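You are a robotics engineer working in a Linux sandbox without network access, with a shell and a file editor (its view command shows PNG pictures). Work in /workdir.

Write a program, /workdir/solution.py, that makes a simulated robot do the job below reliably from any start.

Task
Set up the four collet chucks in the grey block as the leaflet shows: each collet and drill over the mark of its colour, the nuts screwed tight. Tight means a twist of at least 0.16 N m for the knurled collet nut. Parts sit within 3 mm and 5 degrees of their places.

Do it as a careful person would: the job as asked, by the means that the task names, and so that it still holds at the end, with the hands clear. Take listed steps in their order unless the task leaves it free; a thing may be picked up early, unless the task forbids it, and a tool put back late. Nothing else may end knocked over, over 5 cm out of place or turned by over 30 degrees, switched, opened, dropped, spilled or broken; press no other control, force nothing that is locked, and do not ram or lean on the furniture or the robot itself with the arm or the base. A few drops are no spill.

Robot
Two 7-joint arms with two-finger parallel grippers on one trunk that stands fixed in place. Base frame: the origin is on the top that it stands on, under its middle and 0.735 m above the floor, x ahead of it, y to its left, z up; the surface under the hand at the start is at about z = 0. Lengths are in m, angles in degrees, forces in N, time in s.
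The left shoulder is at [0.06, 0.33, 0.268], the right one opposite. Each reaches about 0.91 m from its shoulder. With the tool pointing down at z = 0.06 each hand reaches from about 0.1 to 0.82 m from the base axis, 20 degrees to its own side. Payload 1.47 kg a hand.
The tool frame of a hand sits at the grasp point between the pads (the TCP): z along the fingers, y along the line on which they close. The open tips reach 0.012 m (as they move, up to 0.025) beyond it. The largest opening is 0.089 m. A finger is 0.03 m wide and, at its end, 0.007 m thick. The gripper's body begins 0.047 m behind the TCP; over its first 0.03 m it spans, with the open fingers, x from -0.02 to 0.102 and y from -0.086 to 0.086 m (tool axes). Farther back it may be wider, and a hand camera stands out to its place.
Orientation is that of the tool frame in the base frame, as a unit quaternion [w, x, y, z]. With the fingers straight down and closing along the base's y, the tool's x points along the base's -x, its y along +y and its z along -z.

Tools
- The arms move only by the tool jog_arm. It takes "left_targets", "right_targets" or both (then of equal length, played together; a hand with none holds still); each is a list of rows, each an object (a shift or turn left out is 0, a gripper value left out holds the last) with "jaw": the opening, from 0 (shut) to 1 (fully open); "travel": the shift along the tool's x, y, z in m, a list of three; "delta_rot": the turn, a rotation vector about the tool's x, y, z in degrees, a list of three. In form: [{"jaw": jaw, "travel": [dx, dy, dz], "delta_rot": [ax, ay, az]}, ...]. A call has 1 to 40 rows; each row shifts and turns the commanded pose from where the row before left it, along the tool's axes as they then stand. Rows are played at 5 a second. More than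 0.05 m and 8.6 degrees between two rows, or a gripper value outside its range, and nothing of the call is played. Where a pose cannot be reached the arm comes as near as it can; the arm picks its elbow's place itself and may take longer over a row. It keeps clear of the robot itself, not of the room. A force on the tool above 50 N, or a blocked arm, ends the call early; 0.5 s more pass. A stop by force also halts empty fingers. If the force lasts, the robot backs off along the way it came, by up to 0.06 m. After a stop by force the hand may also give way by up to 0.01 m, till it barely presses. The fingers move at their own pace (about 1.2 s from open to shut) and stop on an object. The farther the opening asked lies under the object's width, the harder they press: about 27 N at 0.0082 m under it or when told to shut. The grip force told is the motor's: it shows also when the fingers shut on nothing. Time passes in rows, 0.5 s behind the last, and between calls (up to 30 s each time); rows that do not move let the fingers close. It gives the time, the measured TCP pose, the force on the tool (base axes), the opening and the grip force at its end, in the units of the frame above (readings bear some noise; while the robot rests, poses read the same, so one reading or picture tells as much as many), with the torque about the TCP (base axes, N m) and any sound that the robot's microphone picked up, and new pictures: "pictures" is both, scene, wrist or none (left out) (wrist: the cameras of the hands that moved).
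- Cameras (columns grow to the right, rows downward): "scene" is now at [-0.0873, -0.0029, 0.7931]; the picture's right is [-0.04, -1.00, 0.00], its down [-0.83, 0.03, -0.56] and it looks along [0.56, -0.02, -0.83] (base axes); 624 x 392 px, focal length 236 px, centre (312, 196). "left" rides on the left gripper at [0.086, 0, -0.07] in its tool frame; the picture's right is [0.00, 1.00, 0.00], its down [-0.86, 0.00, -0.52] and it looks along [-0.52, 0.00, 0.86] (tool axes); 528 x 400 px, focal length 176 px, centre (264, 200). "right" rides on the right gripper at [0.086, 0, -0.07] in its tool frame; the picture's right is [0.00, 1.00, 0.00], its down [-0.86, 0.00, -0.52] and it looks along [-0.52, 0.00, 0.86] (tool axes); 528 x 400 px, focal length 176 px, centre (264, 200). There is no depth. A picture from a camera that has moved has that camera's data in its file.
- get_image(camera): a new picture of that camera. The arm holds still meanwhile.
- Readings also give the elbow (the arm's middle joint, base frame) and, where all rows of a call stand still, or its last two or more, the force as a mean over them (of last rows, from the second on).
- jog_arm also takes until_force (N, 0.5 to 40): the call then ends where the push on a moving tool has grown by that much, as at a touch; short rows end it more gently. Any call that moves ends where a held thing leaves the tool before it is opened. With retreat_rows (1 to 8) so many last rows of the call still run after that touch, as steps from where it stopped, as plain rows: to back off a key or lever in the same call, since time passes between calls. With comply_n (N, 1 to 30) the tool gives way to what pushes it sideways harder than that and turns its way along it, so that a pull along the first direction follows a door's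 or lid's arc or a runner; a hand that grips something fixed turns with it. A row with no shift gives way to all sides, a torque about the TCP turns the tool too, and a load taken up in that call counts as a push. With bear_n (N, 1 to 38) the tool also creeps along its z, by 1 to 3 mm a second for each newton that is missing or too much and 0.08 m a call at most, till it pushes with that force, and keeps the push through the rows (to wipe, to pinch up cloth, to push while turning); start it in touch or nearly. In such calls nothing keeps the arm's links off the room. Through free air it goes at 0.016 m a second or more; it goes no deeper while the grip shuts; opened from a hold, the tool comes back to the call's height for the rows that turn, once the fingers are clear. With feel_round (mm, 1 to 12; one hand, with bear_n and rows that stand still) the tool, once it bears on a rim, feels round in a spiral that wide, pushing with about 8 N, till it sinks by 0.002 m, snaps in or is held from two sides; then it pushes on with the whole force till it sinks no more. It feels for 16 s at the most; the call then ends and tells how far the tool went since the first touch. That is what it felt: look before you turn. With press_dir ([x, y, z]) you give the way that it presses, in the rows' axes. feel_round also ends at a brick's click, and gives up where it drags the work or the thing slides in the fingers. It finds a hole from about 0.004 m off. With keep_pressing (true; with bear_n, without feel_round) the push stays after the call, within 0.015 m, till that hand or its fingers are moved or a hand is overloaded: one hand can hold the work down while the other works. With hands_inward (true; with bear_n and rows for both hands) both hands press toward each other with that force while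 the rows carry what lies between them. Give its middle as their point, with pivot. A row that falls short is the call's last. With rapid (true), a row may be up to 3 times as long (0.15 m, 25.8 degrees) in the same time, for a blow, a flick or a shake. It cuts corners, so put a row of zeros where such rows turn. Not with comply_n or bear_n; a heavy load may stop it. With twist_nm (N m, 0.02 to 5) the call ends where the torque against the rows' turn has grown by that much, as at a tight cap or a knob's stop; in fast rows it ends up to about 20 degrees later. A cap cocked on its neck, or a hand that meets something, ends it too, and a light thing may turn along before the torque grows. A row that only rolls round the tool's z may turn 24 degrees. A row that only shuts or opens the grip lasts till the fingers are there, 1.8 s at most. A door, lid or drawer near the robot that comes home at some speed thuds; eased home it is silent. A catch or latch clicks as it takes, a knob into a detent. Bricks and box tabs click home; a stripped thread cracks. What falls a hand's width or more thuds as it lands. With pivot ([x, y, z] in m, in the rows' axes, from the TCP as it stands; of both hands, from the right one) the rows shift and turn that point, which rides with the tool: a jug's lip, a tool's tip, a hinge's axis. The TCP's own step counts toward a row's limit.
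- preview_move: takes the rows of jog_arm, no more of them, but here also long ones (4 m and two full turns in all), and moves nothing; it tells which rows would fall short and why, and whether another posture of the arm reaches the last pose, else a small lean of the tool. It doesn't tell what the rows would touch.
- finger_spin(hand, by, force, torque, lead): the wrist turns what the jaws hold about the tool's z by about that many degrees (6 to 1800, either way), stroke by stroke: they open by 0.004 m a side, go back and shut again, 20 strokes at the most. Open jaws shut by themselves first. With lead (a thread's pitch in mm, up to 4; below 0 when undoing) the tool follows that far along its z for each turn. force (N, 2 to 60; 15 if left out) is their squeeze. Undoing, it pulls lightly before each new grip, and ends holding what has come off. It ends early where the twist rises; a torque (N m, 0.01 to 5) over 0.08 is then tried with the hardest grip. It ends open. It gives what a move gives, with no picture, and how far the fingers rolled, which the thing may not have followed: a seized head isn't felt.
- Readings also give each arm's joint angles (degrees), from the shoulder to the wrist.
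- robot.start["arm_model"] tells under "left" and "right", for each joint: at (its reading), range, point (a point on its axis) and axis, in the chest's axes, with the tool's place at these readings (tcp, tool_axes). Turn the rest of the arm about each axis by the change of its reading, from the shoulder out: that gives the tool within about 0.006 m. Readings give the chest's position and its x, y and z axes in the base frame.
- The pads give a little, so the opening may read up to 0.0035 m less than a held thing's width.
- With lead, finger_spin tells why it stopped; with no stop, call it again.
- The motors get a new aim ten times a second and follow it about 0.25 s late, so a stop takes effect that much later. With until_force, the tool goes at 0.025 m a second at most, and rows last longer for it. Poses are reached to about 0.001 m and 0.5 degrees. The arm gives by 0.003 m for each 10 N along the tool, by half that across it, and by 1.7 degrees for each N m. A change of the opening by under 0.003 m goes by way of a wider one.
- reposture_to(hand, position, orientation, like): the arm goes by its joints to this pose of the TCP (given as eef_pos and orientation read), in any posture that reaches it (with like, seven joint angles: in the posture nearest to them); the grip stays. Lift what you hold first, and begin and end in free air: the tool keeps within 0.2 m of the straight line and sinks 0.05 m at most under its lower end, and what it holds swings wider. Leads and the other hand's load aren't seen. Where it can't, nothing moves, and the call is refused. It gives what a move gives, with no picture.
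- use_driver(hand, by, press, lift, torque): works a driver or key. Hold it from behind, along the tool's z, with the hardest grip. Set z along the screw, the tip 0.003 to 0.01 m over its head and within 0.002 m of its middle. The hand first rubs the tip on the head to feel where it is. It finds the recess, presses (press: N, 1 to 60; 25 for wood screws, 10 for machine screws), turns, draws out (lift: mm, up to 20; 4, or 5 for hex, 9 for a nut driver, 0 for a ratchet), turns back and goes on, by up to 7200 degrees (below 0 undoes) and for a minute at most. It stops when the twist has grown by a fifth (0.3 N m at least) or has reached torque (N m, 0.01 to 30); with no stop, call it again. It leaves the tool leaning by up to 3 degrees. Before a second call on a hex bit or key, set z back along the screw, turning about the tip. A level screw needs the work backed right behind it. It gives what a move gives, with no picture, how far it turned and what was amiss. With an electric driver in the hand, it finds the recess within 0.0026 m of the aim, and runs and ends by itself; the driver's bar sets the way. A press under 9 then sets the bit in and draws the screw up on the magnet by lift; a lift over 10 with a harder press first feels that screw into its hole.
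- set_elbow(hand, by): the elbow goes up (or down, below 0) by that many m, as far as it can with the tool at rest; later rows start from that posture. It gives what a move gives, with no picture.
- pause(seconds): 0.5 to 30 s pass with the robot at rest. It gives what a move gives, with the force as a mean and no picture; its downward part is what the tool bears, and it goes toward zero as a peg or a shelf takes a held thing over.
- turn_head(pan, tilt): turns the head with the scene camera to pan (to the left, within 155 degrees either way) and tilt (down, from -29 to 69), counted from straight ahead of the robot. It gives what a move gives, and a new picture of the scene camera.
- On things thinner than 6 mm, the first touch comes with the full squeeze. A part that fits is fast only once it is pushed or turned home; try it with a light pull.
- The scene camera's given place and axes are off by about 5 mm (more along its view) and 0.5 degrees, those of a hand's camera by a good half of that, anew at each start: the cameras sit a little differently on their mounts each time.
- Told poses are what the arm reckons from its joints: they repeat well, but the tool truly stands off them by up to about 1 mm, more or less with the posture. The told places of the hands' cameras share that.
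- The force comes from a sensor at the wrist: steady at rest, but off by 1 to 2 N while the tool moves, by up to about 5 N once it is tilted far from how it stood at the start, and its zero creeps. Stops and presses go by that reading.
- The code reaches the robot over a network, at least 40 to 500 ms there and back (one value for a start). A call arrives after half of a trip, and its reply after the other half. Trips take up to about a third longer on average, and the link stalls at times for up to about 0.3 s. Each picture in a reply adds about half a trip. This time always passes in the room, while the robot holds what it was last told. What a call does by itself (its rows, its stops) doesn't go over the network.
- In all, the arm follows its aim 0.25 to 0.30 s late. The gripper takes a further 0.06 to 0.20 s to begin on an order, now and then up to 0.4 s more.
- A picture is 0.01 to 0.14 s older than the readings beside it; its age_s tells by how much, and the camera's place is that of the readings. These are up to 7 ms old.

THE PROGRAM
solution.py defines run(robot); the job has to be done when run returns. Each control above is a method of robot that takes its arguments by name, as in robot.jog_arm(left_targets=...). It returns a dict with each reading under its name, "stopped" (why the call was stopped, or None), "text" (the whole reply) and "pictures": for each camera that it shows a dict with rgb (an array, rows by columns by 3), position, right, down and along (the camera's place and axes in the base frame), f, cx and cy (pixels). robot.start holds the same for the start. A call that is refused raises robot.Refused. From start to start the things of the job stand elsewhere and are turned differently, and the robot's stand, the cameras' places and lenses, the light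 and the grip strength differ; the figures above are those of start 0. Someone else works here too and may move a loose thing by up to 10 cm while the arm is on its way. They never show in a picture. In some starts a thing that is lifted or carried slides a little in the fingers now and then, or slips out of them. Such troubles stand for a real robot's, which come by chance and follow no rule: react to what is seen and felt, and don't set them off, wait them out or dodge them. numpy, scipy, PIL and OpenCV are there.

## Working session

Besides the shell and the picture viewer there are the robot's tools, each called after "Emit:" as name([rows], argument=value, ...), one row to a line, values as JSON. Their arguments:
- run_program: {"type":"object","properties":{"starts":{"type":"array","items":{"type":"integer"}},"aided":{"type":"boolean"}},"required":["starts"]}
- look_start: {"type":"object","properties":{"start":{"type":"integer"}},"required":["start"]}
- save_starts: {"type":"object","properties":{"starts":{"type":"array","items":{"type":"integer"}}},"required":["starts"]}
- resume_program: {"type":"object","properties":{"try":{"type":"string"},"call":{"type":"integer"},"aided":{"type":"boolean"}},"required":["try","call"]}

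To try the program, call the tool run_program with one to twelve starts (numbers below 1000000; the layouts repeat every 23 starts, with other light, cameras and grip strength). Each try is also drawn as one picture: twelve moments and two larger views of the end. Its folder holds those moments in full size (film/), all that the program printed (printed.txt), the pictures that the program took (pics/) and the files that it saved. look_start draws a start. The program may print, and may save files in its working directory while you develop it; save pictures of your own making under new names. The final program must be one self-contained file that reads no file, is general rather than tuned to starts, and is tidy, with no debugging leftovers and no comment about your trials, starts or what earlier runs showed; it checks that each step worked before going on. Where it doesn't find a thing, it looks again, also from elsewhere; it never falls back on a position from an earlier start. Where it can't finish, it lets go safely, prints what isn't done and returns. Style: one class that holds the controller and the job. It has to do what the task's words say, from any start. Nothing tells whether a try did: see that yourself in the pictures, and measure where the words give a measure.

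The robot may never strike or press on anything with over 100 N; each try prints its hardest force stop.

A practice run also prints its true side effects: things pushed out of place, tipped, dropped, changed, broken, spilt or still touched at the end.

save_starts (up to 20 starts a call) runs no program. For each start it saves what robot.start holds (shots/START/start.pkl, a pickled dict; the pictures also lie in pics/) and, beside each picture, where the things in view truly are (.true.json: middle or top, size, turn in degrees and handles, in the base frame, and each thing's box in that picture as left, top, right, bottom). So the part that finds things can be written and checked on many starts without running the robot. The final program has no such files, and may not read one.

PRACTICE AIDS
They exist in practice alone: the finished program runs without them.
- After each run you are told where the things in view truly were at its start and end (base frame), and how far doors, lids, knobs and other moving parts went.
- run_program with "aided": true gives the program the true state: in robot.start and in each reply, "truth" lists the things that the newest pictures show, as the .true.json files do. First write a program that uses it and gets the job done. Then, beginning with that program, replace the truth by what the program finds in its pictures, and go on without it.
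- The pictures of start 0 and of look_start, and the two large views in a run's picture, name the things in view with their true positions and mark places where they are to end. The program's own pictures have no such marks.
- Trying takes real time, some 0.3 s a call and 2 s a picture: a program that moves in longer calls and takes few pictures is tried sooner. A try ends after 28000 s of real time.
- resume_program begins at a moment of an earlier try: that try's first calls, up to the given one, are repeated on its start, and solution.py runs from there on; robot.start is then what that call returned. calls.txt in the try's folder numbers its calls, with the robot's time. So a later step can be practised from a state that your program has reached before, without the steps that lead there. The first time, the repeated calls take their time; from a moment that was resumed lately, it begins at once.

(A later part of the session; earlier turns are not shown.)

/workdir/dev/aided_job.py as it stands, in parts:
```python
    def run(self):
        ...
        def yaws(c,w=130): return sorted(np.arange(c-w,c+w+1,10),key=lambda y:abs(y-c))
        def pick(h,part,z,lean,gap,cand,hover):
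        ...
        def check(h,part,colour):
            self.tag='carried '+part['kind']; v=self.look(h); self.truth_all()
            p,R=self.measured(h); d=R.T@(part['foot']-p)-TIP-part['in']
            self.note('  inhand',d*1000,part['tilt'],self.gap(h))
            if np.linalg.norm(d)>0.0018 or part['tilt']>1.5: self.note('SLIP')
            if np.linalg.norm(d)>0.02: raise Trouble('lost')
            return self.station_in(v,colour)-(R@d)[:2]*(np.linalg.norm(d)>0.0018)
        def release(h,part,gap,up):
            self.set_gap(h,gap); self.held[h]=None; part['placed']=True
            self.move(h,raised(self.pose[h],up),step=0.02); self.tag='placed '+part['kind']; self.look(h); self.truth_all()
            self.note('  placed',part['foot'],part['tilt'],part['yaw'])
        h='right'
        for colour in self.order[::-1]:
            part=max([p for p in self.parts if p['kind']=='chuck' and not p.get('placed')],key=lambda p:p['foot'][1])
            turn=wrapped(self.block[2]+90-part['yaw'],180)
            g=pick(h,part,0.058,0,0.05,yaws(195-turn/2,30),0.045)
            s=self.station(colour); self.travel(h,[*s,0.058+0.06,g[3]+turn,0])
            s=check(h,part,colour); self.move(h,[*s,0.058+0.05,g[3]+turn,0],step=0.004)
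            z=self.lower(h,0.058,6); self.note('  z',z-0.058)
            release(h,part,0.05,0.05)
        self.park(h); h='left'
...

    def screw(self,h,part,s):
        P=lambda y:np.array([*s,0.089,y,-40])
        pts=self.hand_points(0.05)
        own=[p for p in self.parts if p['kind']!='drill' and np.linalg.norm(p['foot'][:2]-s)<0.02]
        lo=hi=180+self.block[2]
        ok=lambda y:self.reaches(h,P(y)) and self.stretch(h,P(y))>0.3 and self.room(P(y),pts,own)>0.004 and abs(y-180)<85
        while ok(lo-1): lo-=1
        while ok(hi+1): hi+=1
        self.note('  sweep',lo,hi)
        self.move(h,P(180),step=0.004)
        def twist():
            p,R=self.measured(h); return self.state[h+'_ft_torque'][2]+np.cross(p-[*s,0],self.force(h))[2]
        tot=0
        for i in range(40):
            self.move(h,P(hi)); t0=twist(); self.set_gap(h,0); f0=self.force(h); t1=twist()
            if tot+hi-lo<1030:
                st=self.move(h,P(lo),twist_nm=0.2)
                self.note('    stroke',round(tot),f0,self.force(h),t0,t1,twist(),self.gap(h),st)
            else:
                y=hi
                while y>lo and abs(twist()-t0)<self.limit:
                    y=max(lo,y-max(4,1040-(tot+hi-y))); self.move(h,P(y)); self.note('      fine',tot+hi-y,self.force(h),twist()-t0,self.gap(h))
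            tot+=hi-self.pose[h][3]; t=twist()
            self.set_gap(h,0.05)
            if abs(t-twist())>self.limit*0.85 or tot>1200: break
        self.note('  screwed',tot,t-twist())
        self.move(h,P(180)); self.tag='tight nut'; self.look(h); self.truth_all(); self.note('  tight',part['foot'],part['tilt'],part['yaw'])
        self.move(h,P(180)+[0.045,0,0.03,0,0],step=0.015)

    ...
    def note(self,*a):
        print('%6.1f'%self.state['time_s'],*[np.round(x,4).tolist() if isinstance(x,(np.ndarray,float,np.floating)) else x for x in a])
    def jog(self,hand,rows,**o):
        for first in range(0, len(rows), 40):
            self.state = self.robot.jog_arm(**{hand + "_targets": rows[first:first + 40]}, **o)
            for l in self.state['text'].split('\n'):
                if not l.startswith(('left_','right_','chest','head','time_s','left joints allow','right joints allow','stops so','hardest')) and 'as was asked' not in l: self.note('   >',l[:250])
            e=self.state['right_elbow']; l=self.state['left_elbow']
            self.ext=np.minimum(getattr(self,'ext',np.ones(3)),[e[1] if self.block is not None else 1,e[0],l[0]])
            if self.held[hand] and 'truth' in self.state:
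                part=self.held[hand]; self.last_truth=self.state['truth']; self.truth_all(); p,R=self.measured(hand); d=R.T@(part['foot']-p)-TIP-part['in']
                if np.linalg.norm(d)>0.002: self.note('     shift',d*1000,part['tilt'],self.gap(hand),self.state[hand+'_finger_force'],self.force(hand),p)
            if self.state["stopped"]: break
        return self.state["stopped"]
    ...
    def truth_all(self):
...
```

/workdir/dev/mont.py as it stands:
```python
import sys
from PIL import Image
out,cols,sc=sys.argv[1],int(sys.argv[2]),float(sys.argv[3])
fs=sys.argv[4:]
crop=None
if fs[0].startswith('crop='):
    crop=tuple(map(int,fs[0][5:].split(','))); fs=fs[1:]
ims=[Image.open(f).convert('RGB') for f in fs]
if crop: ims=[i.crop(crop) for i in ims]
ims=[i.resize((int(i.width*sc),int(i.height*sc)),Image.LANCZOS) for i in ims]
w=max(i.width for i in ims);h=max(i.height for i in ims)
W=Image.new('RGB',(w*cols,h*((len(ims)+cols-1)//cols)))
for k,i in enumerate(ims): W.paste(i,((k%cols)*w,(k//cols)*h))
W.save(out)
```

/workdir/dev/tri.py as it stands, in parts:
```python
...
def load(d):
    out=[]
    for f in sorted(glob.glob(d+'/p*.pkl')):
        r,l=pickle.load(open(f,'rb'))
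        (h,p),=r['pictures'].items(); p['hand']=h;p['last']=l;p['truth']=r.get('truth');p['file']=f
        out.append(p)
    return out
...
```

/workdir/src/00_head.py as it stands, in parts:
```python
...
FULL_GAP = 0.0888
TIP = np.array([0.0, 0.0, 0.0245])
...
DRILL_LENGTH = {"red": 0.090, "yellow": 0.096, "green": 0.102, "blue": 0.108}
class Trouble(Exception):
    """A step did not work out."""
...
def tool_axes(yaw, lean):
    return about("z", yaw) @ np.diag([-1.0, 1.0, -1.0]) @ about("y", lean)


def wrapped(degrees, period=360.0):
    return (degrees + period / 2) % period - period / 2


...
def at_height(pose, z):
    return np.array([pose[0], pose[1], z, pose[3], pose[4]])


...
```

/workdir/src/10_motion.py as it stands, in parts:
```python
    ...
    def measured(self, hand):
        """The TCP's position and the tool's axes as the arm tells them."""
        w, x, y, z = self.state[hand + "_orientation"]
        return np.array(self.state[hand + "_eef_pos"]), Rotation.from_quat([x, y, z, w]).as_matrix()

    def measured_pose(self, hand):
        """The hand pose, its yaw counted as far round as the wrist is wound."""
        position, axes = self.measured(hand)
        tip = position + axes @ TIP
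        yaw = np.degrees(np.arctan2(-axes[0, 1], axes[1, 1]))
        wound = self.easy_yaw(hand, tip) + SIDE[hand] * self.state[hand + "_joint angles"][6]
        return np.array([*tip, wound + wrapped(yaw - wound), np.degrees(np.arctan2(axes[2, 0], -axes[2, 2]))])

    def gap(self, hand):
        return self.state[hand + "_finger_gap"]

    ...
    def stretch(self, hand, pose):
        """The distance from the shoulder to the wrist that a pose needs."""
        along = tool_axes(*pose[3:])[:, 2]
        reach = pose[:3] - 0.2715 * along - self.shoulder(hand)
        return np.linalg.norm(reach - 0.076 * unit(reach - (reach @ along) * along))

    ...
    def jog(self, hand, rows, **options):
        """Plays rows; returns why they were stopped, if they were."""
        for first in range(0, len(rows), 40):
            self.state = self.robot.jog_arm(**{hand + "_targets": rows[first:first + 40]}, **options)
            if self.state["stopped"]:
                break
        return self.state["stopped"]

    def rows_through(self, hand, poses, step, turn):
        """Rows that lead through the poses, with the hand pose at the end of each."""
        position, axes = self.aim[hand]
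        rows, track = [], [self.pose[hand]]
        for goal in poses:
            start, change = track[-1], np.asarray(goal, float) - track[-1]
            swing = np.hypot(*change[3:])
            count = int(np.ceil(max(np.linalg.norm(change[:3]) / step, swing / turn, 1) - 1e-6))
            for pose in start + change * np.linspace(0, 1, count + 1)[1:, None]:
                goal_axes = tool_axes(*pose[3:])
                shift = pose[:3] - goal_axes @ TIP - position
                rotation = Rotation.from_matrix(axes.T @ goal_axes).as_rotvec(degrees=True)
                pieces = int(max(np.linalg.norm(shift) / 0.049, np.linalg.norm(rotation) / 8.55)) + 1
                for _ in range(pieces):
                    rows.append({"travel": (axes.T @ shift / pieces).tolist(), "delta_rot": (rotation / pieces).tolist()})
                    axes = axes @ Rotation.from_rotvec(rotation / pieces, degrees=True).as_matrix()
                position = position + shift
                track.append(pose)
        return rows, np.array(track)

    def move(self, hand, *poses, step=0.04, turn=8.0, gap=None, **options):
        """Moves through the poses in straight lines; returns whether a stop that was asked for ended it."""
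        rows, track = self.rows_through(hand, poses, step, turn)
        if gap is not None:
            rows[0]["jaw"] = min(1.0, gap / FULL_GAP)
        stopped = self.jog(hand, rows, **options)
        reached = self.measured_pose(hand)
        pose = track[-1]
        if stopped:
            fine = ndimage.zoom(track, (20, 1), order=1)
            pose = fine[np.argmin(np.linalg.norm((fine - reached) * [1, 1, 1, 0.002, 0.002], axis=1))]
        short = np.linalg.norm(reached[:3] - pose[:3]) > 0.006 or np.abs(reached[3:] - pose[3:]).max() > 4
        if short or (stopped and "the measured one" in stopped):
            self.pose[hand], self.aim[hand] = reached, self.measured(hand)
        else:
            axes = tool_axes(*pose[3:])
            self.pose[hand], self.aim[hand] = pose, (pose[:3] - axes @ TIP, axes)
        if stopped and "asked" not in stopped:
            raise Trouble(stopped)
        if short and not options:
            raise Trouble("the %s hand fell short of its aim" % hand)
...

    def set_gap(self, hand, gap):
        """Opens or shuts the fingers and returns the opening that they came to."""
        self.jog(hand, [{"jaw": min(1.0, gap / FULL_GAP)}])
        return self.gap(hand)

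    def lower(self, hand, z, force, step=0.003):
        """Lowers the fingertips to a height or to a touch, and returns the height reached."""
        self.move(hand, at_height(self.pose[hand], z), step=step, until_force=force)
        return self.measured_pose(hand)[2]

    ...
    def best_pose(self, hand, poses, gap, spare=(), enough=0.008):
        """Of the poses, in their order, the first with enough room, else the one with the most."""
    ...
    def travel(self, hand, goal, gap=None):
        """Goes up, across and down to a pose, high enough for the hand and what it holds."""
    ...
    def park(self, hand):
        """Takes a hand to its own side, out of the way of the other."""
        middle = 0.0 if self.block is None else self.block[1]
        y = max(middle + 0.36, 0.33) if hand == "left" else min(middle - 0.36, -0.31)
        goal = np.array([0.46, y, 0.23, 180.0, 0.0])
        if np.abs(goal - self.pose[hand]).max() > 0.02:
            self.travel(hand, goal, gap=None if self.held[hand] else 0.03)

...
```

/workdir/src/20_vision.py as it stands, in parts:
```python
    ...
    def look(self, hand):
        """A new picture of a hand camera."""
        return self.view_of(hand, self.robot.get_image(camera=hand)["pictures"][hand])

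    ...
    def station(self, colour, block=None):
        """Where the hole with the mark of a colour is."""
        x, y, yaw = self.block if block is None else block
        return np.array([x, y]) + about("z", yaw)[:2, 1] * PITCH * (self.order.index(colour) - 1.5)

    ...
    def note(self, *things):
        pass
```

View /tmp/m.png

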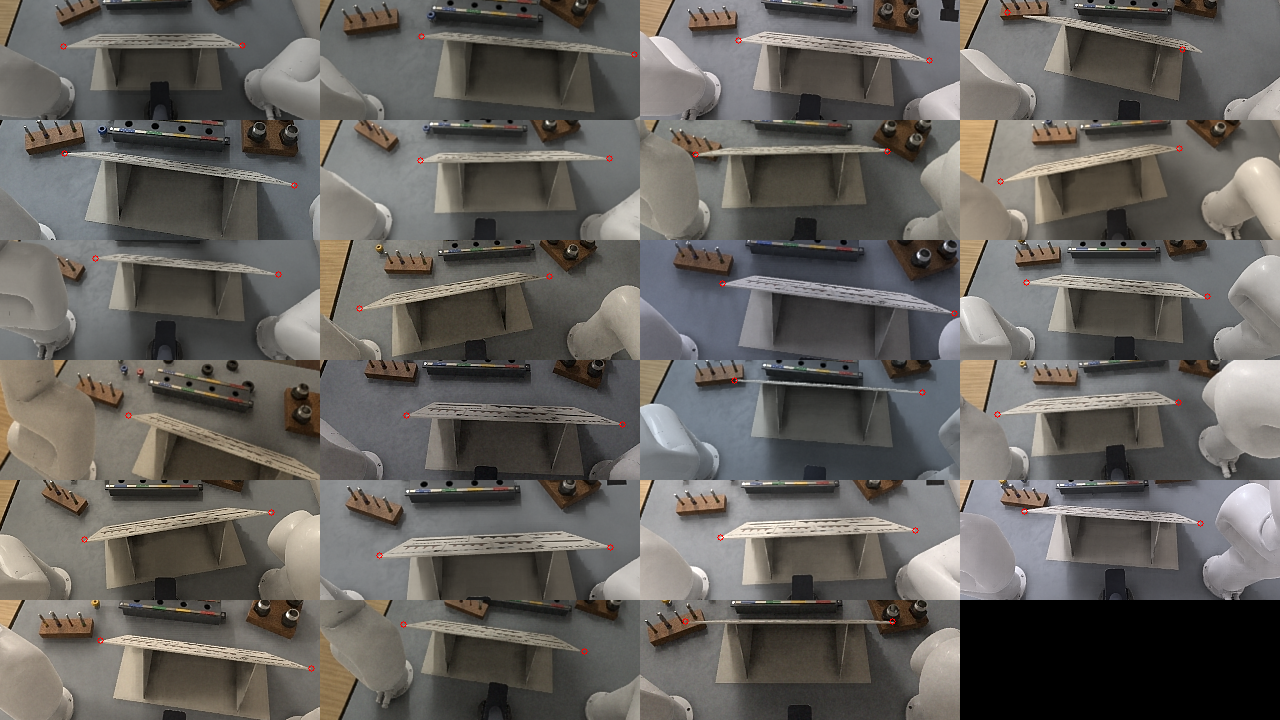

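```bash
cd /workdir && cat > /tmp/a.py <<'E'
import pickle,glob,numpy as np
C={'left':np.array([0.131,0.22,.265]),'right':np.array([0.117,-0.2,.265])}
for f in sorted(glob.glob('runs/012_start0/v*.pkl')):
    d=pickle.load(open(f,'rb')); h=d['hand']; s=d['state']; j=s[h+'_joint angles']
    if j[1]>22: 
        az=-np.radians(j[0]) if h=='left' else np.radians(j[0]); t=np.radians(j[1]); u=np.array([np.sin(t)*np.cos(az),np.sin(t)*np.sin(az),np.cos(t)]); n=np.array([-np.sin(az),np.cos(az),0])
        r=C[h]-[0.06,0.33*(1 if h=='left' else -1),.268]
        print(f[-8:-4],h,d['tag'],s[h+'_eef_pos'],j,np.round([r@u,r@n,r@np.cross(n,u)],3))
d=pickle.load(open('shots/0/start.pkl','rb')); print(d['arm_model']['right']['axis'][:2],d['arm_model']['right']['at'])
E
python /tmp/a.py | sed 's/, /,/g'; python dev/mont.py /tmp/m.png 2 1 $(ls runs/012_start0/film/* | sed -n '5p;9p')
```

```text
v012 right  [0.4102,0.1006,0.1449] [31.2,22.5,22.4,103.5,-10.2,56.3,27.6] [0.042 0.082 0.108]
v019 right carried chuck [0.4108,0.1526,0.1428] [38.6,30.2,19.2,92.0,-11.4,59.8,68.2] [0.061 0.066 0.11 ]
v020 right placed chuck [0.4107,0.1525,0.1405] [38.7,30.4,18.9,92.0,-10.9,59.6,67.7] [0.061 0.066 0.11 ]
v076 left hover nut [0.5669,0.1489,0.0776] [9.0,43.9,10.8,78.2,0.3,83.2,18.5] [ 0.058 -0.098  0.065]
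v077 left around nut [0.567,0.149,0.0322] [9.3,47.7,10.4,79.4,-0.1,78.1,18.2] [ 0.063 -0.097  0.061]
v078 left gripped nut [0.5669,0.149,0.0323] [9.3,47.6,10.4,79.6,-0.1,78.0,18.2] [ 0.063 -0.097  0.061]
v081 left tight nut [0.4262,0.1529,0.1041] [7.1,28.4,13.5,102.7,7.0,87.4,18.8] [ 0.037 -0.1    0.075]
v082 left hover nut [0.5557,0.0405,0.0739] [18.0,51.3,12.7,66.6,1.9,86.0,27.9] [ 0.077 -0.083  0.066]
v083 left around nut [0.5552,0.0415,0.0285] [18.2,54.6,12.2,68.2,1.6,81.1,27.1] [ 0.081 -0.082  0.061]
v084 left gripped nut [0.5555,0.0411,0.0286] [18.2,54.6,12.3,68.2,1.6,81.0,27.0] [ 0.081 -0.082  0.061]
v087 left tight nut [0.4281,0.0785,0.1044] [8.7,34.7,20.9,94.6,6.8,88.1,27.8] [ 0.047 -0.098  0.073]
v088 right hover nut [0.4928,-0.0324,0.0773] [19.7,39.1,12.4,87.0,5.4,77.1,28.8] [0.059 0.103 0.078]
v089 right around nut [0.493,-0.032,0.0318] [20.1,43.4,11.9,87.9,5.0,72.1,28.1] [0.065 0.102 0.073]
v090 right gripped nut [0.4931,-0.0319,0.0323] [20.1,43.3,11.9,87.9,5.0,72.1,28.1] [0.065 0.102 0.074]
v091 right carried nut [0.4201,0.0028,0.2133] [22.6,22.3,15.7,90.8,9.9,88.4,36.3] [0.036 0.098 0.096]
v092 right placed nut [0.4195,0.0023,0.1201] [23.2,27.5,15.1,98.8,9.0,75.5,34.2] [0.045 0.097 0.093]
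[[0.0,0.0,1.0],[-0.6247,0.7809,0.0]] [38.66,-33.48,-20.13,124.78,-10.98,87.15,-157.77]
```

View /tmp/m.png

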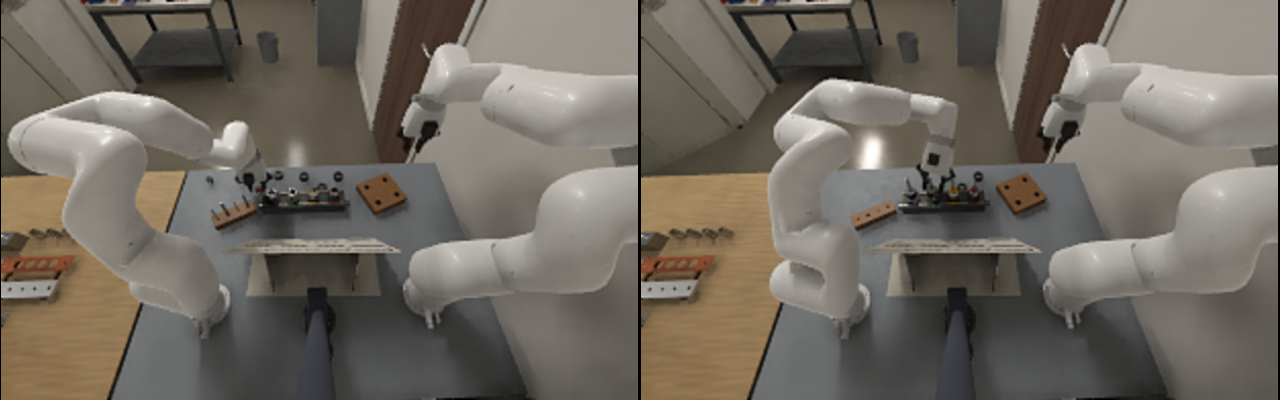

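```bash
cd /workdir && python - <<'E'
import re
p='src/10_motion.py'; s=open(p).read()
a=s.index('    def rows_through'); b=s.index('    def set_gap')
s=s[:a]+'''    def rows_through(self, hand, poses, step, turn):
        """Rows that lead through the poses, the hand poses on the way, and the aim that they leave."""
        position, axes = self.aim[hand]
        rows, track = [], [self.pose[hand]]
        for goal in poses:
            start, change = track[-1], np.asarray(goal, float) - track[-1]
            swing = np.hypot(*change[3:])
            count = int(np.ceil(max(np.linalg.norm(change[:3]) / step, swing / turn, 1) - 1e-6))
            for pose in start + change * np.linspace(0, 1, count + 1)[1:, None]:
                goal_axes = tool_axes(*pose[3:])
                while True:
                    shift = axes.T @ (pose[:3] - goal_axes @ TIP - position)
                    rotation = Rotation.from_matrix(axes.T @ goal_axes).as_rotvec(degrees=True)
                    pieces = int(max(np.linalg.norm(shift) / 0.049, np.linalg.norm(rotation) / 8.45)) + 1
                    # The robot rounds the rows, so the aim is carried on from the rounded values.
                    shift, rotation = np.round(shift / pieces, 4), np.round(rotation / pieces, 1)
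                    rows.append({"travel": shift.tolist(), "delta_rot": rotation.tolist()})
                    position, axes = position + axes @ shift, axes @ Rotation.from_rotvec(rotation, degrees=True).as_matrix()
                    if pieces == 1:
                        break
                track.append(pose)
        return rows, np.array(track), (position, axes)

    def move(self, hand, *poses, step=0.04, turn=8.0, gap=None, **options):
        """Moves through the poses in straight lines; returns whether a stop that was asked for ended it."""
        rows, track, aim = self.rows_through(hand, poses, step, turn)
        if gap is not None:
            rows[0]["jaw"] = min(1.0, gap / FULL_GAP)
        stopped = self.jog(hand, rows, **options)
        reached, pose = self.measured_pose(hand), track[-1]
        if stopped:
            fine = ndimage.zoom(track, (20, 1), order=1)
            pose = fine[np.argmin(np.linalg.norm((fine - reached) * [1, 1, 1, 0.002, 0.002], axis=1))]
            aim = pose[:3] - tool_axes(*pose[3:]) @ TIP, tool_axes(*pose[3:])
        short = np.linalg.norm(reached[:3] - pose[:3]) > 0.006 or np.abs(reached[3:] - pose[3:]).max() > 4
        if short or (stopped and "the measured one" in stopped):
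            pose, aim = reached, self.measured(hand)
        self.pose[hand], self.aim[hand] = pose, aim
        if stopped and "asked" not in stopped:
            raise Trouble(stopped)
        if short and not options:
            raise Trouble("the %s hand fell short of its aim" % hand)
        return bool(stopped)

'''+s[b:]
open(p,'w').write(s)

p='dev/aided_job.py'; s=open(p).read()
# skip lost parts, choose hand by station, least stretch for nuts, short screwing
s=s.replace("if np.linalg.norm(d)>0.02: raise Trouble('lost')","if np.linalg.norm(d)>0.02 or self.gap(h)<0.002: raise Trouble('lost')")
a=s.index("        h='right'\n"); b=s.index("    def screw")
s=s[:a]+'''        def chuck(h,colour):
            part=max([p for p in self.parts if p['kind']=='chuck' and not p.get('placed')],key=lambda p:p['foot'][1])
            turn=wrapped(self.block[2]+90-part['yaw'],180)
            g=pick(h,part,0.058,0,0.05,yaws(195-turn/2,30),0.045)
            turn=wrapped(self.block[2]+90-part['yaw']-turn,180)+turn
            s=self.station(colour); self.travel(h,[*s,0.058+0.06,g[3]+turn,0])
            s=check(h,part,colour); self.move(h,[*s,0.058+0.05,g[3]+turn,0],step=0.004,until_force=6)
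            z=self.lower(h,0.058,6); self.note('  z',z-0.058)
            release(h,part,0.05,0.05)
        def collet(h,colour):
            part,=[p for p in self.parts if p['kind']=='collet' and p['colour']==colour]
            g=pick(h,part,0.0225,0,0.042,yaws(180),0.03)
            s=self.station(colour); self.travel(h,[*s,0.0225+0.11,170,0])
            s=check(h,part,colour); self.move(h,[*s,0.0225+0.105,170,0],step=0.004)
            z=self.lower(h,0.086,3); self.note('  z',z-0.0225)
            release(h,part,0.042,0.03)
        def drill(h,colour):
            part,=[p for p in self.parts if p['kind']=='drill' and p['colour']==colour]
            g=pick(h,part,0.055,0,0.024,[y for y in yaws(180) if abs(wrapped(y-self.row,180))>25],0.07)
            s=self.station(colour); self.travel(h,[*s,0.055+0.12,170,0])
            s=check(h,part,colour)
            y=self.best_pose(h,[[*s,0.125,y,0] for y in yaws(150,60)],0.024,spare=[p for p in self.parts if p['kind']!='drill'])[3]
            self.move(h,[*s,0.055+0.12,y,0],[*s,0.055+0.115,y,0],step=0.004)
            z=self.lower(h,0.119,3,0.002); self.note('  z',z-0.055,y)
            release(h,part,0.024,0.07)
        def nut(h,colour):
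            part=max([p for p in self.parts if p['kind']=='nut' and not p.get('placed')],key=lambda p:p['foot'][1])
            s=self.station(colour)
            cand=sorted(yaws(180),key=lambda y:max(0.5,self.stretch(h,np.array([*part['foot'],y,-26])))+abs(y-180)*1e-4)
            g=pick(h,part,0.0095,-26,0.058,cand,0.045)
            self.travel(h,[*s,0.0095+0.085+DRILL_LENGTH[colour],180,-26])
            s=check(h,part,colour); self.move(h,[*s,0.0095+0.075+DRILL_LENGTH[colour],180,-26],step=0.004)
            self.lower(h,0.12,3,0.005); z=self.lower(h,0.09,3,0.002); self.note('  z',z-0.0095)
            self.set_gap(h,0.05); self.held[h]=None; part['placed']=True
            self.tag='placed nut'; self.look(h); self.truth_all(); self.note('  placed',part['foot'],part['tilt'],part['yaw'])
            self.screw(h,part,s)
        last='right'
        for f,order in((chuck,self.order[::-1]),(collet,self.order),(drill,self.order),(nut,self.order[::-1])):
            for colour in order:
                if colour in self.done: continue
                h='right' if f is chuck or (f is nut and self.station(colour)[1]<0.03) else 'left'
                if h!=last: self.park(last); last=h
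                try: f(h,colour)
                except Trouble as e:
                    self.note('TROUBLE',f.__name__,colour,e); self.done.add(colour); part=self.held[h]; self.held[h]=None
                    self.state=self.robot.pause(seconds=1); self.tag='trouble'; self.look(h)
                    self.pose[h],self.aim[h]=self.measured_pose(h),self.measured(h)
                    self.set_gap(h,0.05); self.move(h,at_height(self.pose[h],0.22)); self.tag='trouble'; self.look(h)
                    if part: part['placed']=True; self.note('   lies',part['foot'],part['tilt'])
        self.park(h)

'''+s[b:]
s=s.replace("for i in range(40):\n            self.move(h,P(hi))","for i in range(1):\n            self.move(h,P(hi))")
s=s.replace("self.note('   >',l[:250])","self.note('   >',l[:250],self.state[hand+'_joint angles'],self.state[hand+'_eef_pos'])")
s=s.replace("if np.linalg.norm(d)>0.002: self.note('     shift'","if np.linalg.norm(d)>0.002 and self.state[hand+'_finger_force']>3: self.note('     shift'")
s=s.replace("        print('%6.1f'%self.state['time_s'],*[np.round(x,4).tolist() if isinstance(x,(np.ndarray,float,np.floating)) else x for x in a])","        print('%6.1f'%self.state['time_s'],*[np.round(x,4).tolist() if isinstance(x,(np.ndarray,float,np.floating)) else x for x in a],file=open('log.txt','a'))")
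open(p,'w').write(s)
E
cat src/00_head.py src/10_motion.py src/20_vision.py dev/aided_job.py > solution.py; python -c "import ast;ast.parse(open('/workdir/solution.py').read())"
```

```text
(no output)
```

Emit:
run_program(starts=[7,15,8,14], aided=true)

```text
start 7: the program ran to its end; ended at 392 s after 245 calls; force stops 0; side effects: none; picture: runs/014_start7/film.png
truly, at the start (base frame, m): collet chuck middle [0.433, -0.406, 0.048], turned -166.0 degrees; six millimetre collet middle [0.541, 0.094, 0.018], turned 95.0 degrees; six millimetre drill middle [0.371, 0.187, 0.05], turned 89.0 degrees; collet chuck middle [0.386, -0.337, 0.048], turned 144.0 degrees; eight millimetre collet middle [0.499, 0.149, 0.018], turned 101.0 degrees; eight millimetre drill middle [0.373, 0.263, 0.053], turned 89.0 degrees; collet chuck middle [0.366, -0.451, 0.048], turned -136.0 degrees; ten millimetre collet middle [0.507, 0.221, 0.018], turned 66.0 degrees; ten millimetre drill middle [0.37, 0.149, 0.056], turned 89.0 degrees; collet chuck middle [0.319, -0.381, 0.048], turned 89.0 degrees; twelve millimetre collet middle [0.434, 0.232, 0.018], turned 77.0 degrees; twelve millimetre drill middle [0.372, 0.225, 0.059], turned 89.0 degrees; knurled collet nut middle [0.531, -0.201, 0.012], turned 28.0 degrees; knurled collet nut middle [0.467, -0.085, 0.012], turned 22.0 degrees; knurled collet nut middle [0.552, -0.108, 0.012], turned 19.0 degrees; knurled collet nut middle [0.502, 0.002, 0.012], turned 28.0 degrees
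truly, at the end (base frame, m): collet chuck middle [0.41, -0.097, 0.049], turned -90.0 degrees; six millimetre collet middle [0.541, 0.094, 0.018], turned 95.0 degrees; six millimetre drill middle [0.371, 0.187, 0.05], turned 88.0 degrees; collet chuck middle [0.41, 0.053, 0.055], turned 66.0 degrees; eight millimetre collet middle [0.41, -0.097, 0.088], turned 93.0 degrees; eight millimetre drill middle [0.41, -0.097, 0.118], turned 107.0 degrees; collet chuck middle [0.489, -0.295, 0.02], turned 9.0 degrees; ten millimetre collet middle [0.41, -0.022, 0.088], turned 56.0 degrees; ten millimetre drill middle [0.41, -0.021, 0.121], turned 18.0 degrees; collet chuck middle [0.41, -0.022, 0.049], turned 90.0 degrees; twelve millimetre drill middle [0.41, 0.053, 0.13], turned 8.0 degrees; knurled collet nut middle [0.531, -0.201, 0.012], turned 28.0 degrees; knurled collet nut middle [0.41, -0.022, 0.098], turned -25.0 degrees; knurled collet nut middle [0.41, -0.097, 0.098], turned -31.0 degrees; knurled collet nut middle [0.41, 0.053, 0.104], turned -126.0 degrees; chuck board middle [0.371, -0.403, 0.017], turned 126.0 degrees
elbow extremes [-0.4221 -0.0791 -0.052 ] {'name': 'leaflet', 'centre': [0.194, 0.05, 0.133], 'size': [0.42, 0.193, 0.265], 'yaw': 97.0, 'tilt': 0, 'foot_top_z': [0.0, 0.265]}

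start 15: the program ran to its end; ended at 450 s after 292 calls; force stops 0; side effects: none; picture: runs/014_start15/film.png
truly, at the start (base frame, m): collet chuck middle [0.409, -0.411, 0.048], turned 139.0 degrees; six millimetre collet middle [0.562, 0.12, 0.018], turned 80.0 degrees; six millimetre drill middle [0.356, 0.18, 0.05], turned 82.0 degrees; collet chuck middle [0.439, -0.333, 0.048], turned 89.0 degrees; eight millimetre collet middle [0.423, 0.324, 0.018], turned 102.0 degrees; eight millimetre drill middle [0.366, 0.255, 0.053], turned 82.0 degrees; collet chuck middle [0.334, -0.383, 0.048], turned 169.0 degrees; ten millimetre collet middle [0.55, 0.289, 0.018], turned 94.0 degrees; ten millimetre drill middle [0.35, 0.142, 0.056], turned 82.0 degrees; collet chuck middle [0.365, -0.304, 0.048], turned 34.0 degrees; twelve millimetre collet middle [0.539, 0.204, 0.018], turned 103.0 degrees; twelve millimetre drill middle [0.361, 0.217, 0.059], turned 82.0 degrees; knurled collet nut middle [0.504, -0.167, 0.012], turned -23.0 degrees; knurled collet nut middle [0.534, -0.088, 0.012], turned 25.0 degrees; knurled collet nut middle [0.547, -0.021, 0.012], turned -3.0 degrees; knurled collet nut middle [0.48, 0.132, 0.012], turned -10.0 degrees
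truly, at the end (base frame, m): collet chuck middle [0.41, -0.172, 0.049], turned 89.0 degrees; six millimetre collet middle [0.41, -0.172, 0.088], turned 66.0 degrees; six millimetre drill middle [0.41, -0.172, 0.115], turned 11.0 degrees; collet chuck middle [0.41, -0.022, 0.049], turned 88.0 degrees; eight millimetre collet middle [0.409, -0.097, 0.088], turned 93.0 degrees; eight millimetre drill middle [0.41, -0.097, 0.118], turned 12.0 degrees; collet chuck middle [0.41, -0.097, 0.049], turned 90.0 degrees; ten millimetre collet middle [0.41, -0.022, 0.088], turned 83.0 degrees; ten millimetre drill middle [0.41, -0.022, 0.121], turned 49.0 degrees; collet chuck middle [0.41, 0.052, 0.049], turned 89.0 degrees; twelve millimetre drill middle [0.41, 0.052, 0.124], turned 52.0 degrees; knurled collet nut middle [0.41, -0.172, 0.098], turned -105.0 degrees; knurled collet nut middle [0.41, -0.097, 0.098], turned 34.0 degrees; knurled collet nut middle [0.41, -0.022, 0.098], turned 28.0 degrees; knurled collet nut middle [0.41, 0.052, 0.098], turned -123.0 degrees; chuck board middle [0.387, -0.358, 0.017], turned 69.0 degrees
elbow extremes [-0.5469 -0.0549 -0.054 ] {'name': 'leaflet', 'centre': [0.178, 0.052, 0.133], 'size': [0.42, 0.193, 0.265], 'yaw': 88.0, 'tilt': 0, 'foot_top_z': [0.0, 0.265]}

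start 8: the program ran to its end; ended at 318 s after 171 calls; force stops 0; side effects: pressed on wallx- with the arm or base; picture: runs/014_start8/film.png
truly, at the start (base frame, m): collet chuck middle [0.542, -0.267, 0.048], turned 168.0 degrees; six millimetre collet middle [0.549, 0.306, 0.018], turned 67.0 degrees; collet chuck middle [0.53, -0.184, 0.048], turned 118.0 degrees; eight millimetre collet middle [0.419, 0.363, 0.018], turned 52.0 degrees; collet chuck middle [0.463, -0.279, 0.048], turned -162.0 degrees; ten millimetre collet middle [0.441, 0.413, 0.018], turned 108.0 degrees; ten millimetre drill middle [0.24, 0.306, 0.056], turned 71.0 degrees; collet chuck middle [0.451, -0.196, 0.048], turned 63.0 degrees; twelve millimetre collet middle [0.431, 0.294, 0.018], turned 64.0 degrees; knurled collet nut middle [0.542, -0.092, 0.012], turned -14.0 degrees; knurled collet nut middle [0.471, 0.007, 0.012], turned -26.0 degrees; knurled collet nut middle [0.544, 0.037, 0.012], turned -28.0 degrees; knurled collet nut middle [0.557, 0.116, 0.012], turned -10.0 degrees; chuck board middle [0.497, -0.232, 0.017], turned 98.0 degrees; leaflet middle [0.212, -0.036, 0.133], turned 87.0 degrees
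truly, at the end (base frame, m): collet chuck middle [0.41, 0.003, 0.049], turned 90.0 degrees; six millimetre collet middle [0.41, -0.073, 0.088], turned 57.0 degrees; six millimetre drill middle [0.253, 0.342, 0.05], turned 71.0 degrees; collet chuck middle [0.41, 0.152, 0.049], turned 90.0 degrees; eight millimetre collet middle [0.41, 0.002, 0.088], turned 33.0 degrees; eight millimetre drill middle [0.278, 0.414, 0.053], turned 71.0 degrees; collet chuck middle [0.41, -0.073, 0.049], turned -89.0 degrees; ten millimetre collet middle [0.411, 0.077, 0.088], turned 98.0 degrees; ten millimetre drill middle [0.24, 0.306, 0.056], turned 71.0 degrees; collet chuck middle [0.41, 0.077, 0.049], turned 90.0 degrees; twelve millimetre collet middle [0.41, 0.153, 0.088], turned 54.0 degrees; twelve millimetre drill middle [0.265, 0.378, 0.059], turned 71.0 degrees; knurled collet nut middle [0.542, -0.092, 0.012], turned -14.0 degrees; knurled collet nut middle [0.471, 0.007, 0.012], turned -26.0 degrees; knurled collet nut middle [0.544, 0.037, 0.012], turned -28.0 degrees; knurled collet nut middle [0.557, 0.116, 0.012], turned -10.0 degrees
elbow extremes [-0.3362 -0.0379 -0.141 ] {'name': 'leaflet', 'centre': [0.212, -0.036, 0.133], 'size': [0.42, 0.193, 0.265], 'yaw': 87.0, 'tilt': 0, 'foot_top_z': [0.0, 0.265]}

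start 14: the program ran to its end; ended at 61 s after 34 calls; force stops 0; side effects: pressed on wally- with the arm or base; picture: runs/014_start14/film.png
truly, at the start (base frame, m): collet chuck middle [0.551, -0.299, 0.048], turned 180.0 degrees; six millimetre collet middle [0.515, 0.213, 0.018], turned 126.0 degrees; six millimetre drill middle [0.352, 0.329, 0.05], turned 104.0 degrees; collet chuck middle [0.523, -0.22, 0.048], turned 130.0 degrees; eight millimetre collet middle [0.441, 0.392, 0.018], turned 89.0 degrees; eight millimetre drill middle [0.334, 0.402, 0.053], turned 104.0 degrees; collet chuck middle [0.476, -0.326, 0.048], turned -150.0 degrees; ten millimetre collet middle [0.554, 0.322, 0.018], turned 125.0 degrees; ten millimetre drill middle [0.362, 0.292, 0.056], turned 104.0 degrees; collet chuck middle [0.447, -0.247, 0.048], turned 75.0 degrees; twelve millimetre collet middle [0.452, 0.28, 0.018], turned 92.0 degrees; twelve millimetre drill middle [0.343, 0.365, 0.059], turned 104.0 degrees; knurled collet nut middle [0.531, -0.09, 0.012], turned 15.0 degrees; knurled collet nut middle [0.532, 0.004, 0.012], turned -19.0 degrees; knurled collet nut middle [0.51, 0.079, 0.012], turned 11.0 degrees; knurled collet nut middle [0.484, 0.151, 0.012], turned -2.0 degrees
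truly, at the end (base frame, m): collet chuck middle [0.551, -0.299, 0.048], turned 180.0 degrees; six millimetre collet middle [0.515, 0.213, 0.018], turned 126.0 degrees; six millimetre drill middle [0.352, 0.329, 0.05], turned 104.0 degrees; collet chuck middle [0.523, -0.22, 0.048], turned 130.0 degrees; eight millimetre collet middle [0.441, 0.392, 0.018], turned 89.0 degrees; eight millimetre drill middle [0.334, 0.402, 0.053], turned 104.0 degrees; collet chuck middle [0.476, -0.326, 0.048], turned -150.0 degrees; ten millimetre collet middle [0.554, 0.322, 0.018], turned 125.0 degrees; ten millimetre drill middle [0.362, 0.292, 0.056], turned 104.0 degrees; collet chuck middle [0.447, -0.247, 0.048], turned 75.0 degrees; twelve millimetre collet middle [0.452, 0.28, 0.018], turned 92.0 degrees; twelve millimetre drill middle [0.343, 0.365, 0.059], turned 104.0 degrees; knurled collet nut middle [0.531, -0.09, 0.012], turned 15.0 degrees; knurled collet nut middle [0.532, 0.004, 0.012], turned -19.0 degrees; knurled collet nut middle [0.51, 0.079, 0.012], turned 11.0 degrees; knurled collet nut middle [0.484, 0.151, 0.012], turned -2.0 degrees
TROUBLE stopped in row 4 (right hand): the arm was blocked (forearm on something outside); the commanded pose is now the measured one  -0.02]
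right_finger_gap: 0.0888
right_finger_force: 0.1
right_joint angles: [-98.6, 23.2, 122.7, 129.3, -23.3, 65.5, 35.9]
right_elbow: [0.0898, -0.425, 0.5489]
right joints allow a turn about the tool's z of: [150.0, -240.0]
the right forearm leant on something, up to 362 N
chest position: [-0.0, -0.0001, 0.2682]
chest axes: [[1.0, 0.0, 0.0], [0.0, 1.0, 0.0], [0.0, 0.0, 1.0]]
head pan, tilt: [6.5, 54.6]
hardest press of base, trunk or arm so far: 356 N
stops so far: 1
stopped in row 4 (right hand): the arm was blocked (forearm on something outside); the commanded pose is now the measured one
elbow extremes [-0.425   0.038  -0.0791] {'name': 'leaflet', 'centre': [0.263, -0.007, 0.133], 'size': [0.42, 0.193, 0.265], 'yaw': 92.0, 'tilt': 0, 'foot_top_z': [0.0, 0.265]}
```

```bash
cd /workdir; for s in 7 15 8 14; do echo == $s; grep -v "inhand\|station\| placed\|picked\|  z \|sweep\|stroke\|screwed\|tight" runs/014_start$s/log.txt | cut -c1-210 | sed 's/, /,/g' | head -32; done
```

```text
== 7
  27.7 calibrated left [409.6705,-59.2017] -0.1877 [-2.8414,-1.2225,-4.7027] [-0.2863,-0.19,0.2892] 0.9969 974
  51.6 calibrated right [410.313,-59.5605] 0.3629 [-4.053,3.7466,3.5628] [-0.7666,-0.074,-0.1893] 0.9877 965
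 133.6    > stopped in row 16 (right hand): the held thing left the tool; the commanded pose is now the measured one [46.8,-9.9,-22.2,141.8,-5.5,47.6,-9.6] [0.4107,-0.1717,0.1434]
 133.6      shift [-14.0181,144.287,83.6818] 90 0.0 20.4 [-0.3,0.0,-0.1] [0.4107,-0.1717,0.1434]
 133.6 TROUBLE chuck red stopped in row 16 (right hand): the held thing left the tool; the commanded pose is now the measured one
 138.3    lies [0.489,-0.295,-0.023] 90
 184.2 MOVED at hover collet [0.434,0.232,0.0005] [0.445,0.173,0.0005]
 185.7 MOVED at hover collet [0.445,0.173,0.0005] [0.452,0.134,0.0005]
 331.3 SLIP
== 15
  26.9 calibrated left [409.4237,-59.5964] 0.0514 [-1.3714,3.1411,2.4304] [0.0008,0.0109,-0.1308] 1.0 973
  48.6 calibrated right [409.0128,-60.4339] 0.1484 [-0.6252,-1.1544,1.4132] [-0.0839,-0.2098,-0.3624] 1.0 976
 170.0      shift [-0.1164,-0.4022,3.2045] 0 0.0252 27.7 [0.0,-0.6,-1.2] [0.4101,-0.0991,0.157]
 170.0 SLIP
 171.2      shift [0.2396,-0.0613,2.6038] 0 0.0252 27.5 [0.0,-0.1,-1.1] [0.4108,-0.0978,0.1514]
 174.4      shift [-0.4554,-0.5485,2.4049] 0 0.0252 27.3 [0.1,0.1,0.3] [0.4114,-0.0984,0.1192]
== 8
  31.8 calibrated left [410.2104,39.9947] -0.129 [-0.1469,1.3419,3.3517] [-0.0116,-0.1952,-0.1847] 0.999 970
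  60.8 calibrated right [409.9116,38.7003] -0.1998 [1.6251,2.444,3.0593] [0.2016,-0.2137,0.1173] 0.999 971
 281.5    > the left upper arm leant on something,up to 153 N [-4.8,-49.0,2.4,168.9,3.0,60.5,24.3] [0.283,0.337,0.1485]
 281.5    > stopped in row 10 (left hand): the arm was blocked (upper arm on something outside); the commanded pose is now the measured one [-4.8,-49.0,2.4,168.9,3.0,60.5,24.3] [0.283,0.337,0.1485]
 281.5 TROUBLE drill red stopped in row 10 (left hand): the arm was blocked (upper arm on something outside); the commanded pose is now the measured one
 287.1    > the left upper arm leant on something,up to 24 N [-5.0,-53.0,2.3,154.8,2.2,78.8,24.8] [0.2826,0.3363,0.2446]
 290.9    > the left forearm leant on something,up to 61 N [-8.1,-48.9,-3.5,153.0,-2.2,76.5,19.1] [0.2927,0.3801,0.2436]
 290.9    > stopped in row 4 (left hand): the arm was blocked (forearm on something outside); the commanded pose is now the measured one [-8.1,-48.9,-3.5,153.0,-2.2,76.5,19.1] [0.2927,0.3801,0.2436]
 290.9 TROUBLE drill yellow stopped in row 4 (left hand): the arm was blocked (forearm on something outside); the commanded pose is now the measured one
 299.8    > the left forearm leant on something,up to 31 N [-6.0,-50.0,-0.7,153.6,-0.8,77.2,20.1] [0.2912,0.3589,0.2432]
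 299.8    > stopped in row 4 (left hand): the arm was blocked (forearm on something outside); the commanded pose is now the measured one [-6.0,-50.0,-0.7,153.6,-0.8,77.2,20.1] [0.2912,0.3589,0.2432]
 299.8 TROUBLE drill green stopped in row 4 (left hand): the arm was blocked (forearm on something outside); the commanded pose is now the measured one
 309.4    > the left forearm leant on something,up to 91 N [-7.0,-49.5,-1.6,153.4,-1.4,76.9,19.8] [0.2916,0.3675,0.243]
 309.4    > stopped in row 3 (left hand): the arm was blocked (forearm on something outside); the commanded pose is now the measured one [-7.0,-49.5,-1.6,153.4,-1.4,76.9,19.8] [0.2916,0.3675,0.243]
 309.4 TROUBLE drill blue stopped in row 3 (left hand): the arm was blocked (forearm on something outside); the commanded pose is now the measured one
== 14
  28.1 calibrated left [409.6382,39.9785] 0.0447 [-0.3936,0.0571,5.7653] [0.0552,0.0256,0.166] 0.9979 965
  51.7 calibrated right [409.8091,40.4843] 0.0526 [0.8283,-1.1676,7.2661] [0.2587,-0.0772,0.0823] 1.0 964
  58.2    > the right forearm leant on something,up to 362 N [-98.6,23.2,122.7,129.3,-23.3,65.5,35.9] [0.4494,-0.2108,0.2238]
  58.2    > stopped in row 4 (right hand): the arm was blocked (forearm on something outside); the commanded pose is now the measured one [-98.6,23.2,122.7,129.3,-23.3,65.5,35.9] [0.4494,-0.2108,0.2238]
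```

```bash
cd /workdir && sed -n 3,20p runs/014_start7/log.txt | cut -c1-150; grep -n -B3 -A4 "SLIP" runs/014_start7/log.txt | cut -c1-150; cat > /tmp/a.py <<'E'
import pickle,glob,numpy as np
for r in (7,14,15):
  d=pickle.load(open(f'shots/{r}/start.pkl','rb')); print(r,'start',d['right_joint angles'],d['right_eef_pos'])
  for f in sorted(glob.glob(f'runs/014_start{r}/v*.pkl'))[7:36]:
    d=pickle.load(open(f,'rb')); s=d['state']; h='right'
    if d['tag'] in('','survey','hover chuck','placed chuck'): print(f[-7:-4],d['tag'][:6],np.round(s[h+'_eef_pos'],2),np.round(s[h+'_joint angles']).astype(int),np.round(s[h+'_elbow'],2))
E
python /tmp/a.py | tr -s ' '
```

```text
  65.6 picked chuck None [0.386, -0.337, 0.063, 221.8186, 0.0] 0.0309 [0.4473, 0.4612, 58.3007]
  72.5   inhand [0.3993, 0.0519, 0.2993] 0 0.0309
  72.5 station blue [0.7371, 0.4002] 0.8556 154
  75.6   z 0.0429
  78.1   placed [0.41, 0.052, 0.012] 0 76.0
  86.8 picked chuck None [0.319, -0.381, 0.063, 194.3186, 0.0] 0.0304 [0.6066, -0.005, 58.8993]
  93.3   inhand [0.4301, 0.4516, -0.3994] 1 0.0304
  93.3 station green [-0.0465, 0.0546] 0.7685 156
  96.3   z 0.0445
  98.8   placed [0.41, -0.023, 0.006] 0 90.0
 106.7 picked chuck None [0.432, -0.406, 0.063, 156.8186, 0.0] 0.0313 [0.6551, 0.35, 57.5026]
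 112.4   inhand [0.6049, 0.1267, -0.2091] 1 0.0313
 112.4 station yellow [-0.5611, -0.1241] 0.6648 119
 117.6   z 0.0091
 120.1   placed [0.41, -0.097, 0.006] 0 -89.0
 127.8 picked chuck None [0.366, -0.451, 0.063, 171.8186, 0.0] 0.0313 [-0.2658, 0.1734, 59.0005]
 133.6    > stopped in row 16 (right hand): the held thing left the tool; the commanded pose is now the measured one [46.8, -9.9, -22.2, 141.8, -5.5, 
 133.6      shift [-14.0181, 144.287, 83.6818] 90 0.0 20.4 [-0.3, 0.0, -0.1] [0.4107, -0.1717, 0.1434]
63- 313.0   tight [0.41, 0.053, 0.0925] 0 -126.0
64- 326.8 picked nut None [0.467, -0.085, 0.01, 180.0, -26.0] 0.0416 [4.7489, 0.1367, 9.4806]
65- 331.3   inhand [-0.4945, 0.0082, 0.3539] 5 0.0407
66: 331.3 SLIP
67- 331.3 station green [-0.5161, 0.8066] 0.726 151
68- 339.4   z 0.0908
69- 340.7   placed [0.41, -0.022, 0.0865] 0 15.0
70- 340.7   sweep 159.3629 199.3629
7 start [103.8, -28.6, -84.8, 96.4, -28.5, 86.8, -158.6] [0.5497, -0.3301, 0.3302]
008 survey [ 0.46 -0.31 0.25] [ 45 -18 -38 127 -12 68 13] [ 0.05 -0.39 0.56]
009 [ 0.41 -0.01 0.2 ] [ 56 2 -14 118 1 60 47] [ 0.11 -0.28 0.56]
010 [ 0.41 -0.06 0.15] [ 51 0 -13 130 0 50 113] [ 0.1 -0.3 0.56]
011 [ 0.41 -0.12 0.14] [ 48 -5 -16 137 -2 48 62] [ 0.09 -0.32 0.56]
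012 [0.41 0. 0.14] [ 52 8 -9 122 2 50 12] [ 0.12 -0.26 0.55]
013 [ 0.41 -0.06 0.15] [ 46 0 -9 130 0 50 -37] [ 0.1 -0.3 0.56]
014 survey [ 0.46 -0.3 0.22] [ 28 -14 -22 131 -6 62 9] [ 0.05 -0.36 0.56]
015 survey [ 0.4 -0.38 0.22] [ 22 -28 -28 141 -14 65 4] [-0.02 -0.39 0.55]
016 hover [ 0.39 -0.34 0.13] [ 33 -24 -35 153 -18 48 -29] [ 0.01 -0.4 0.55]
020 placed [0.41 0.05 0.18] [ 54 12 -6 111 2 57 60] [ 0.13 -0.24 0.54]
021 hover [ 0.32 -0.38 0.13] [ 23 -42 -36 163 -28 56 -3] [-0.08 -0.42 0.52]
025 placed [ 0.41 -0.02 0.18] [ 54 3 -13 122 1 55 25] [ 0.11 -0.28 0.56]
026 hover [ 0.43 -0.41 0.13] [ 27 -11 -38 144 -10 46 19] [ 0.06 -0.37 0.56]
030 placed [ 0.41 -0.1 0.14] [ 53 -3 -19 135 -2 47 -18] [ 0.1 -0.31 0.56]
031 hover [ 0.37 -0.45 0.13] [ 16 -24 -38 153 -20 48 2] [-0.01 -0.38 0.55]
14 start [-59.4, -9.9, 42.1, 118.4, 7.0, 69.1, 159.7] [0.4847, -0.4399, 0.266]
008 survey [ 0.46 -0.31 0.25] [-24 -16 25 127 7 67 -3] [ 0.04 -0.3 0.56]
009 [0.41 0.09 0.2 ] [ 5 24 53 100 -21 66 70] [ 0.2 -0.27 0.52]
010 [0.41 0.04 0.15] [ 6 16 43 114 -14 55 131] [ 0.17 -0.28 0.54]
011 [ 0.41 -0.02 0.14] [ -5 8 48 125 -8 50 78] [ 0.14 -0.3 0.55]
012 [0.41 0.1 0.14] [ 7 31 52 103 -28 61 40] [ 0.23 -0.27 0.5 ]
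013 [0.41 0.04 0.15] [-14 27 67 114 -30 59 -8] [ 0.22 -0.32 0.52]
014 survey [ 0.46 -0.2 0.22] [-92 22 116 126 -22 65 36] [ 0.1 -0.42 0.55]
15 start [-58.6, -34.5, 32.1, 122.1, 17.6, 88.3, 148.2] [0.386, -0.4063, 0.3508]
008 survey [ 0.46 -0.31 0.25] [-24 -16 25 127 7 67 -3] [ 0.04 -0.3 0.56]
009 [ 0.41 -0.01 0.2 ] [ -8 4 52 118 -3 60 50] [ 0.12 -0.3 0.56]
010 [ 0.41 -0.06 0.15] [-16 0 54 130 0 50 113] [ 0.1 -0.3 0.56]
011 [ 0.41 -0.12 0.14] [-15 -7 45 137 7 48 56] [ 0.07 -0.29 0.56]
012 [0.41 0. 0.14] [ -8 13 53 121 -13 52 23] [ 0.16 -0.3 0.55]
013 [ 0.41 -0.06 0.15] [-19 0 56 130 0 50 -38] [ 0.1 -0.3 0.56]
014 survey [ 0.46 -0.3 0.22] [-41 -17 41 131 13 63 -7] [ 0.05 -0.27 0.56]
015 survey [ 0.4 -0.38 0.22] [-42 -28 30 141 15 65 -22] [ 0. -0.24 0.55]
016 hover [ 0.37 -0.3 0.13] [-37 -32 43 156 27 52 -4] [-0.02 -0.23 0.54]
020 placed [0.41 0.05 0.14] [ -8 28 62 113 -30 57 25] [ 0.22 -0.31 0.52]
021 hover [ 0.44 -0.33 0.13] [-106 30 108 142 -36 54 13] [ 0.07 -0.47 0.53]
025 placed [ 0.41 -0.02 0.14] [-74 -14 113 126 16 50 14] [ 0.08 -0.23 0.55]
026 hover [ 0.33 -0.38 0.13] [-129 60 120 158 -52 73 -24] [-0.05 -0.55 0.44]
030 placed [ 0.41 -0.1 0.14] [-87 6 121 135 -7 48 64] [ 0.11 -0.33 0.56]
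031 hover [ 0.41 -0.41 0.13] [-116 47 108 144 -50 64 -14] [ 0.02 -0.53 0.48]
035 placed [ 0.41 -0.17 0.18] [-97 23 124 139 -23 57 52] [ 0.09 -0.42 0.55]
```

Emit:
save_starts(starts=[23,30,31,37,38,53,54,60])

```text
shots/23: start.pkl, pics/000_scene.true.json, pics/000_right.true.json, pics/000_left.true.json
shots/30: start.pkl, pics/000_scene.true.json, pics/000_right.true.json, pics/000_left.true.json
shots/31: start.pkl, pics/000_scene.true.json, pics/000_right.true.json, pics/000_left.true.json
shots/37: start.pkl, pics/000_scene.true.json, pics/000_right.true.json, pics/000_left.true.json
shots/38: start.pkl, pics/000_scene.true.json, pics/000_right.true.json, pics/000_left.true.json
shots/53: start.pkl, pics/000_scene.true.json, pics/000_right.true.json, pics/000_left.true.json
shots/54: start.pkl, pics/000_scene.true.json, pics/000_right.true.json, pics/000_left.true.json
shots/60: start.pkl, pics/000_scene.true.json, pics/000_right.true.json, pics/000_left.true.json
```

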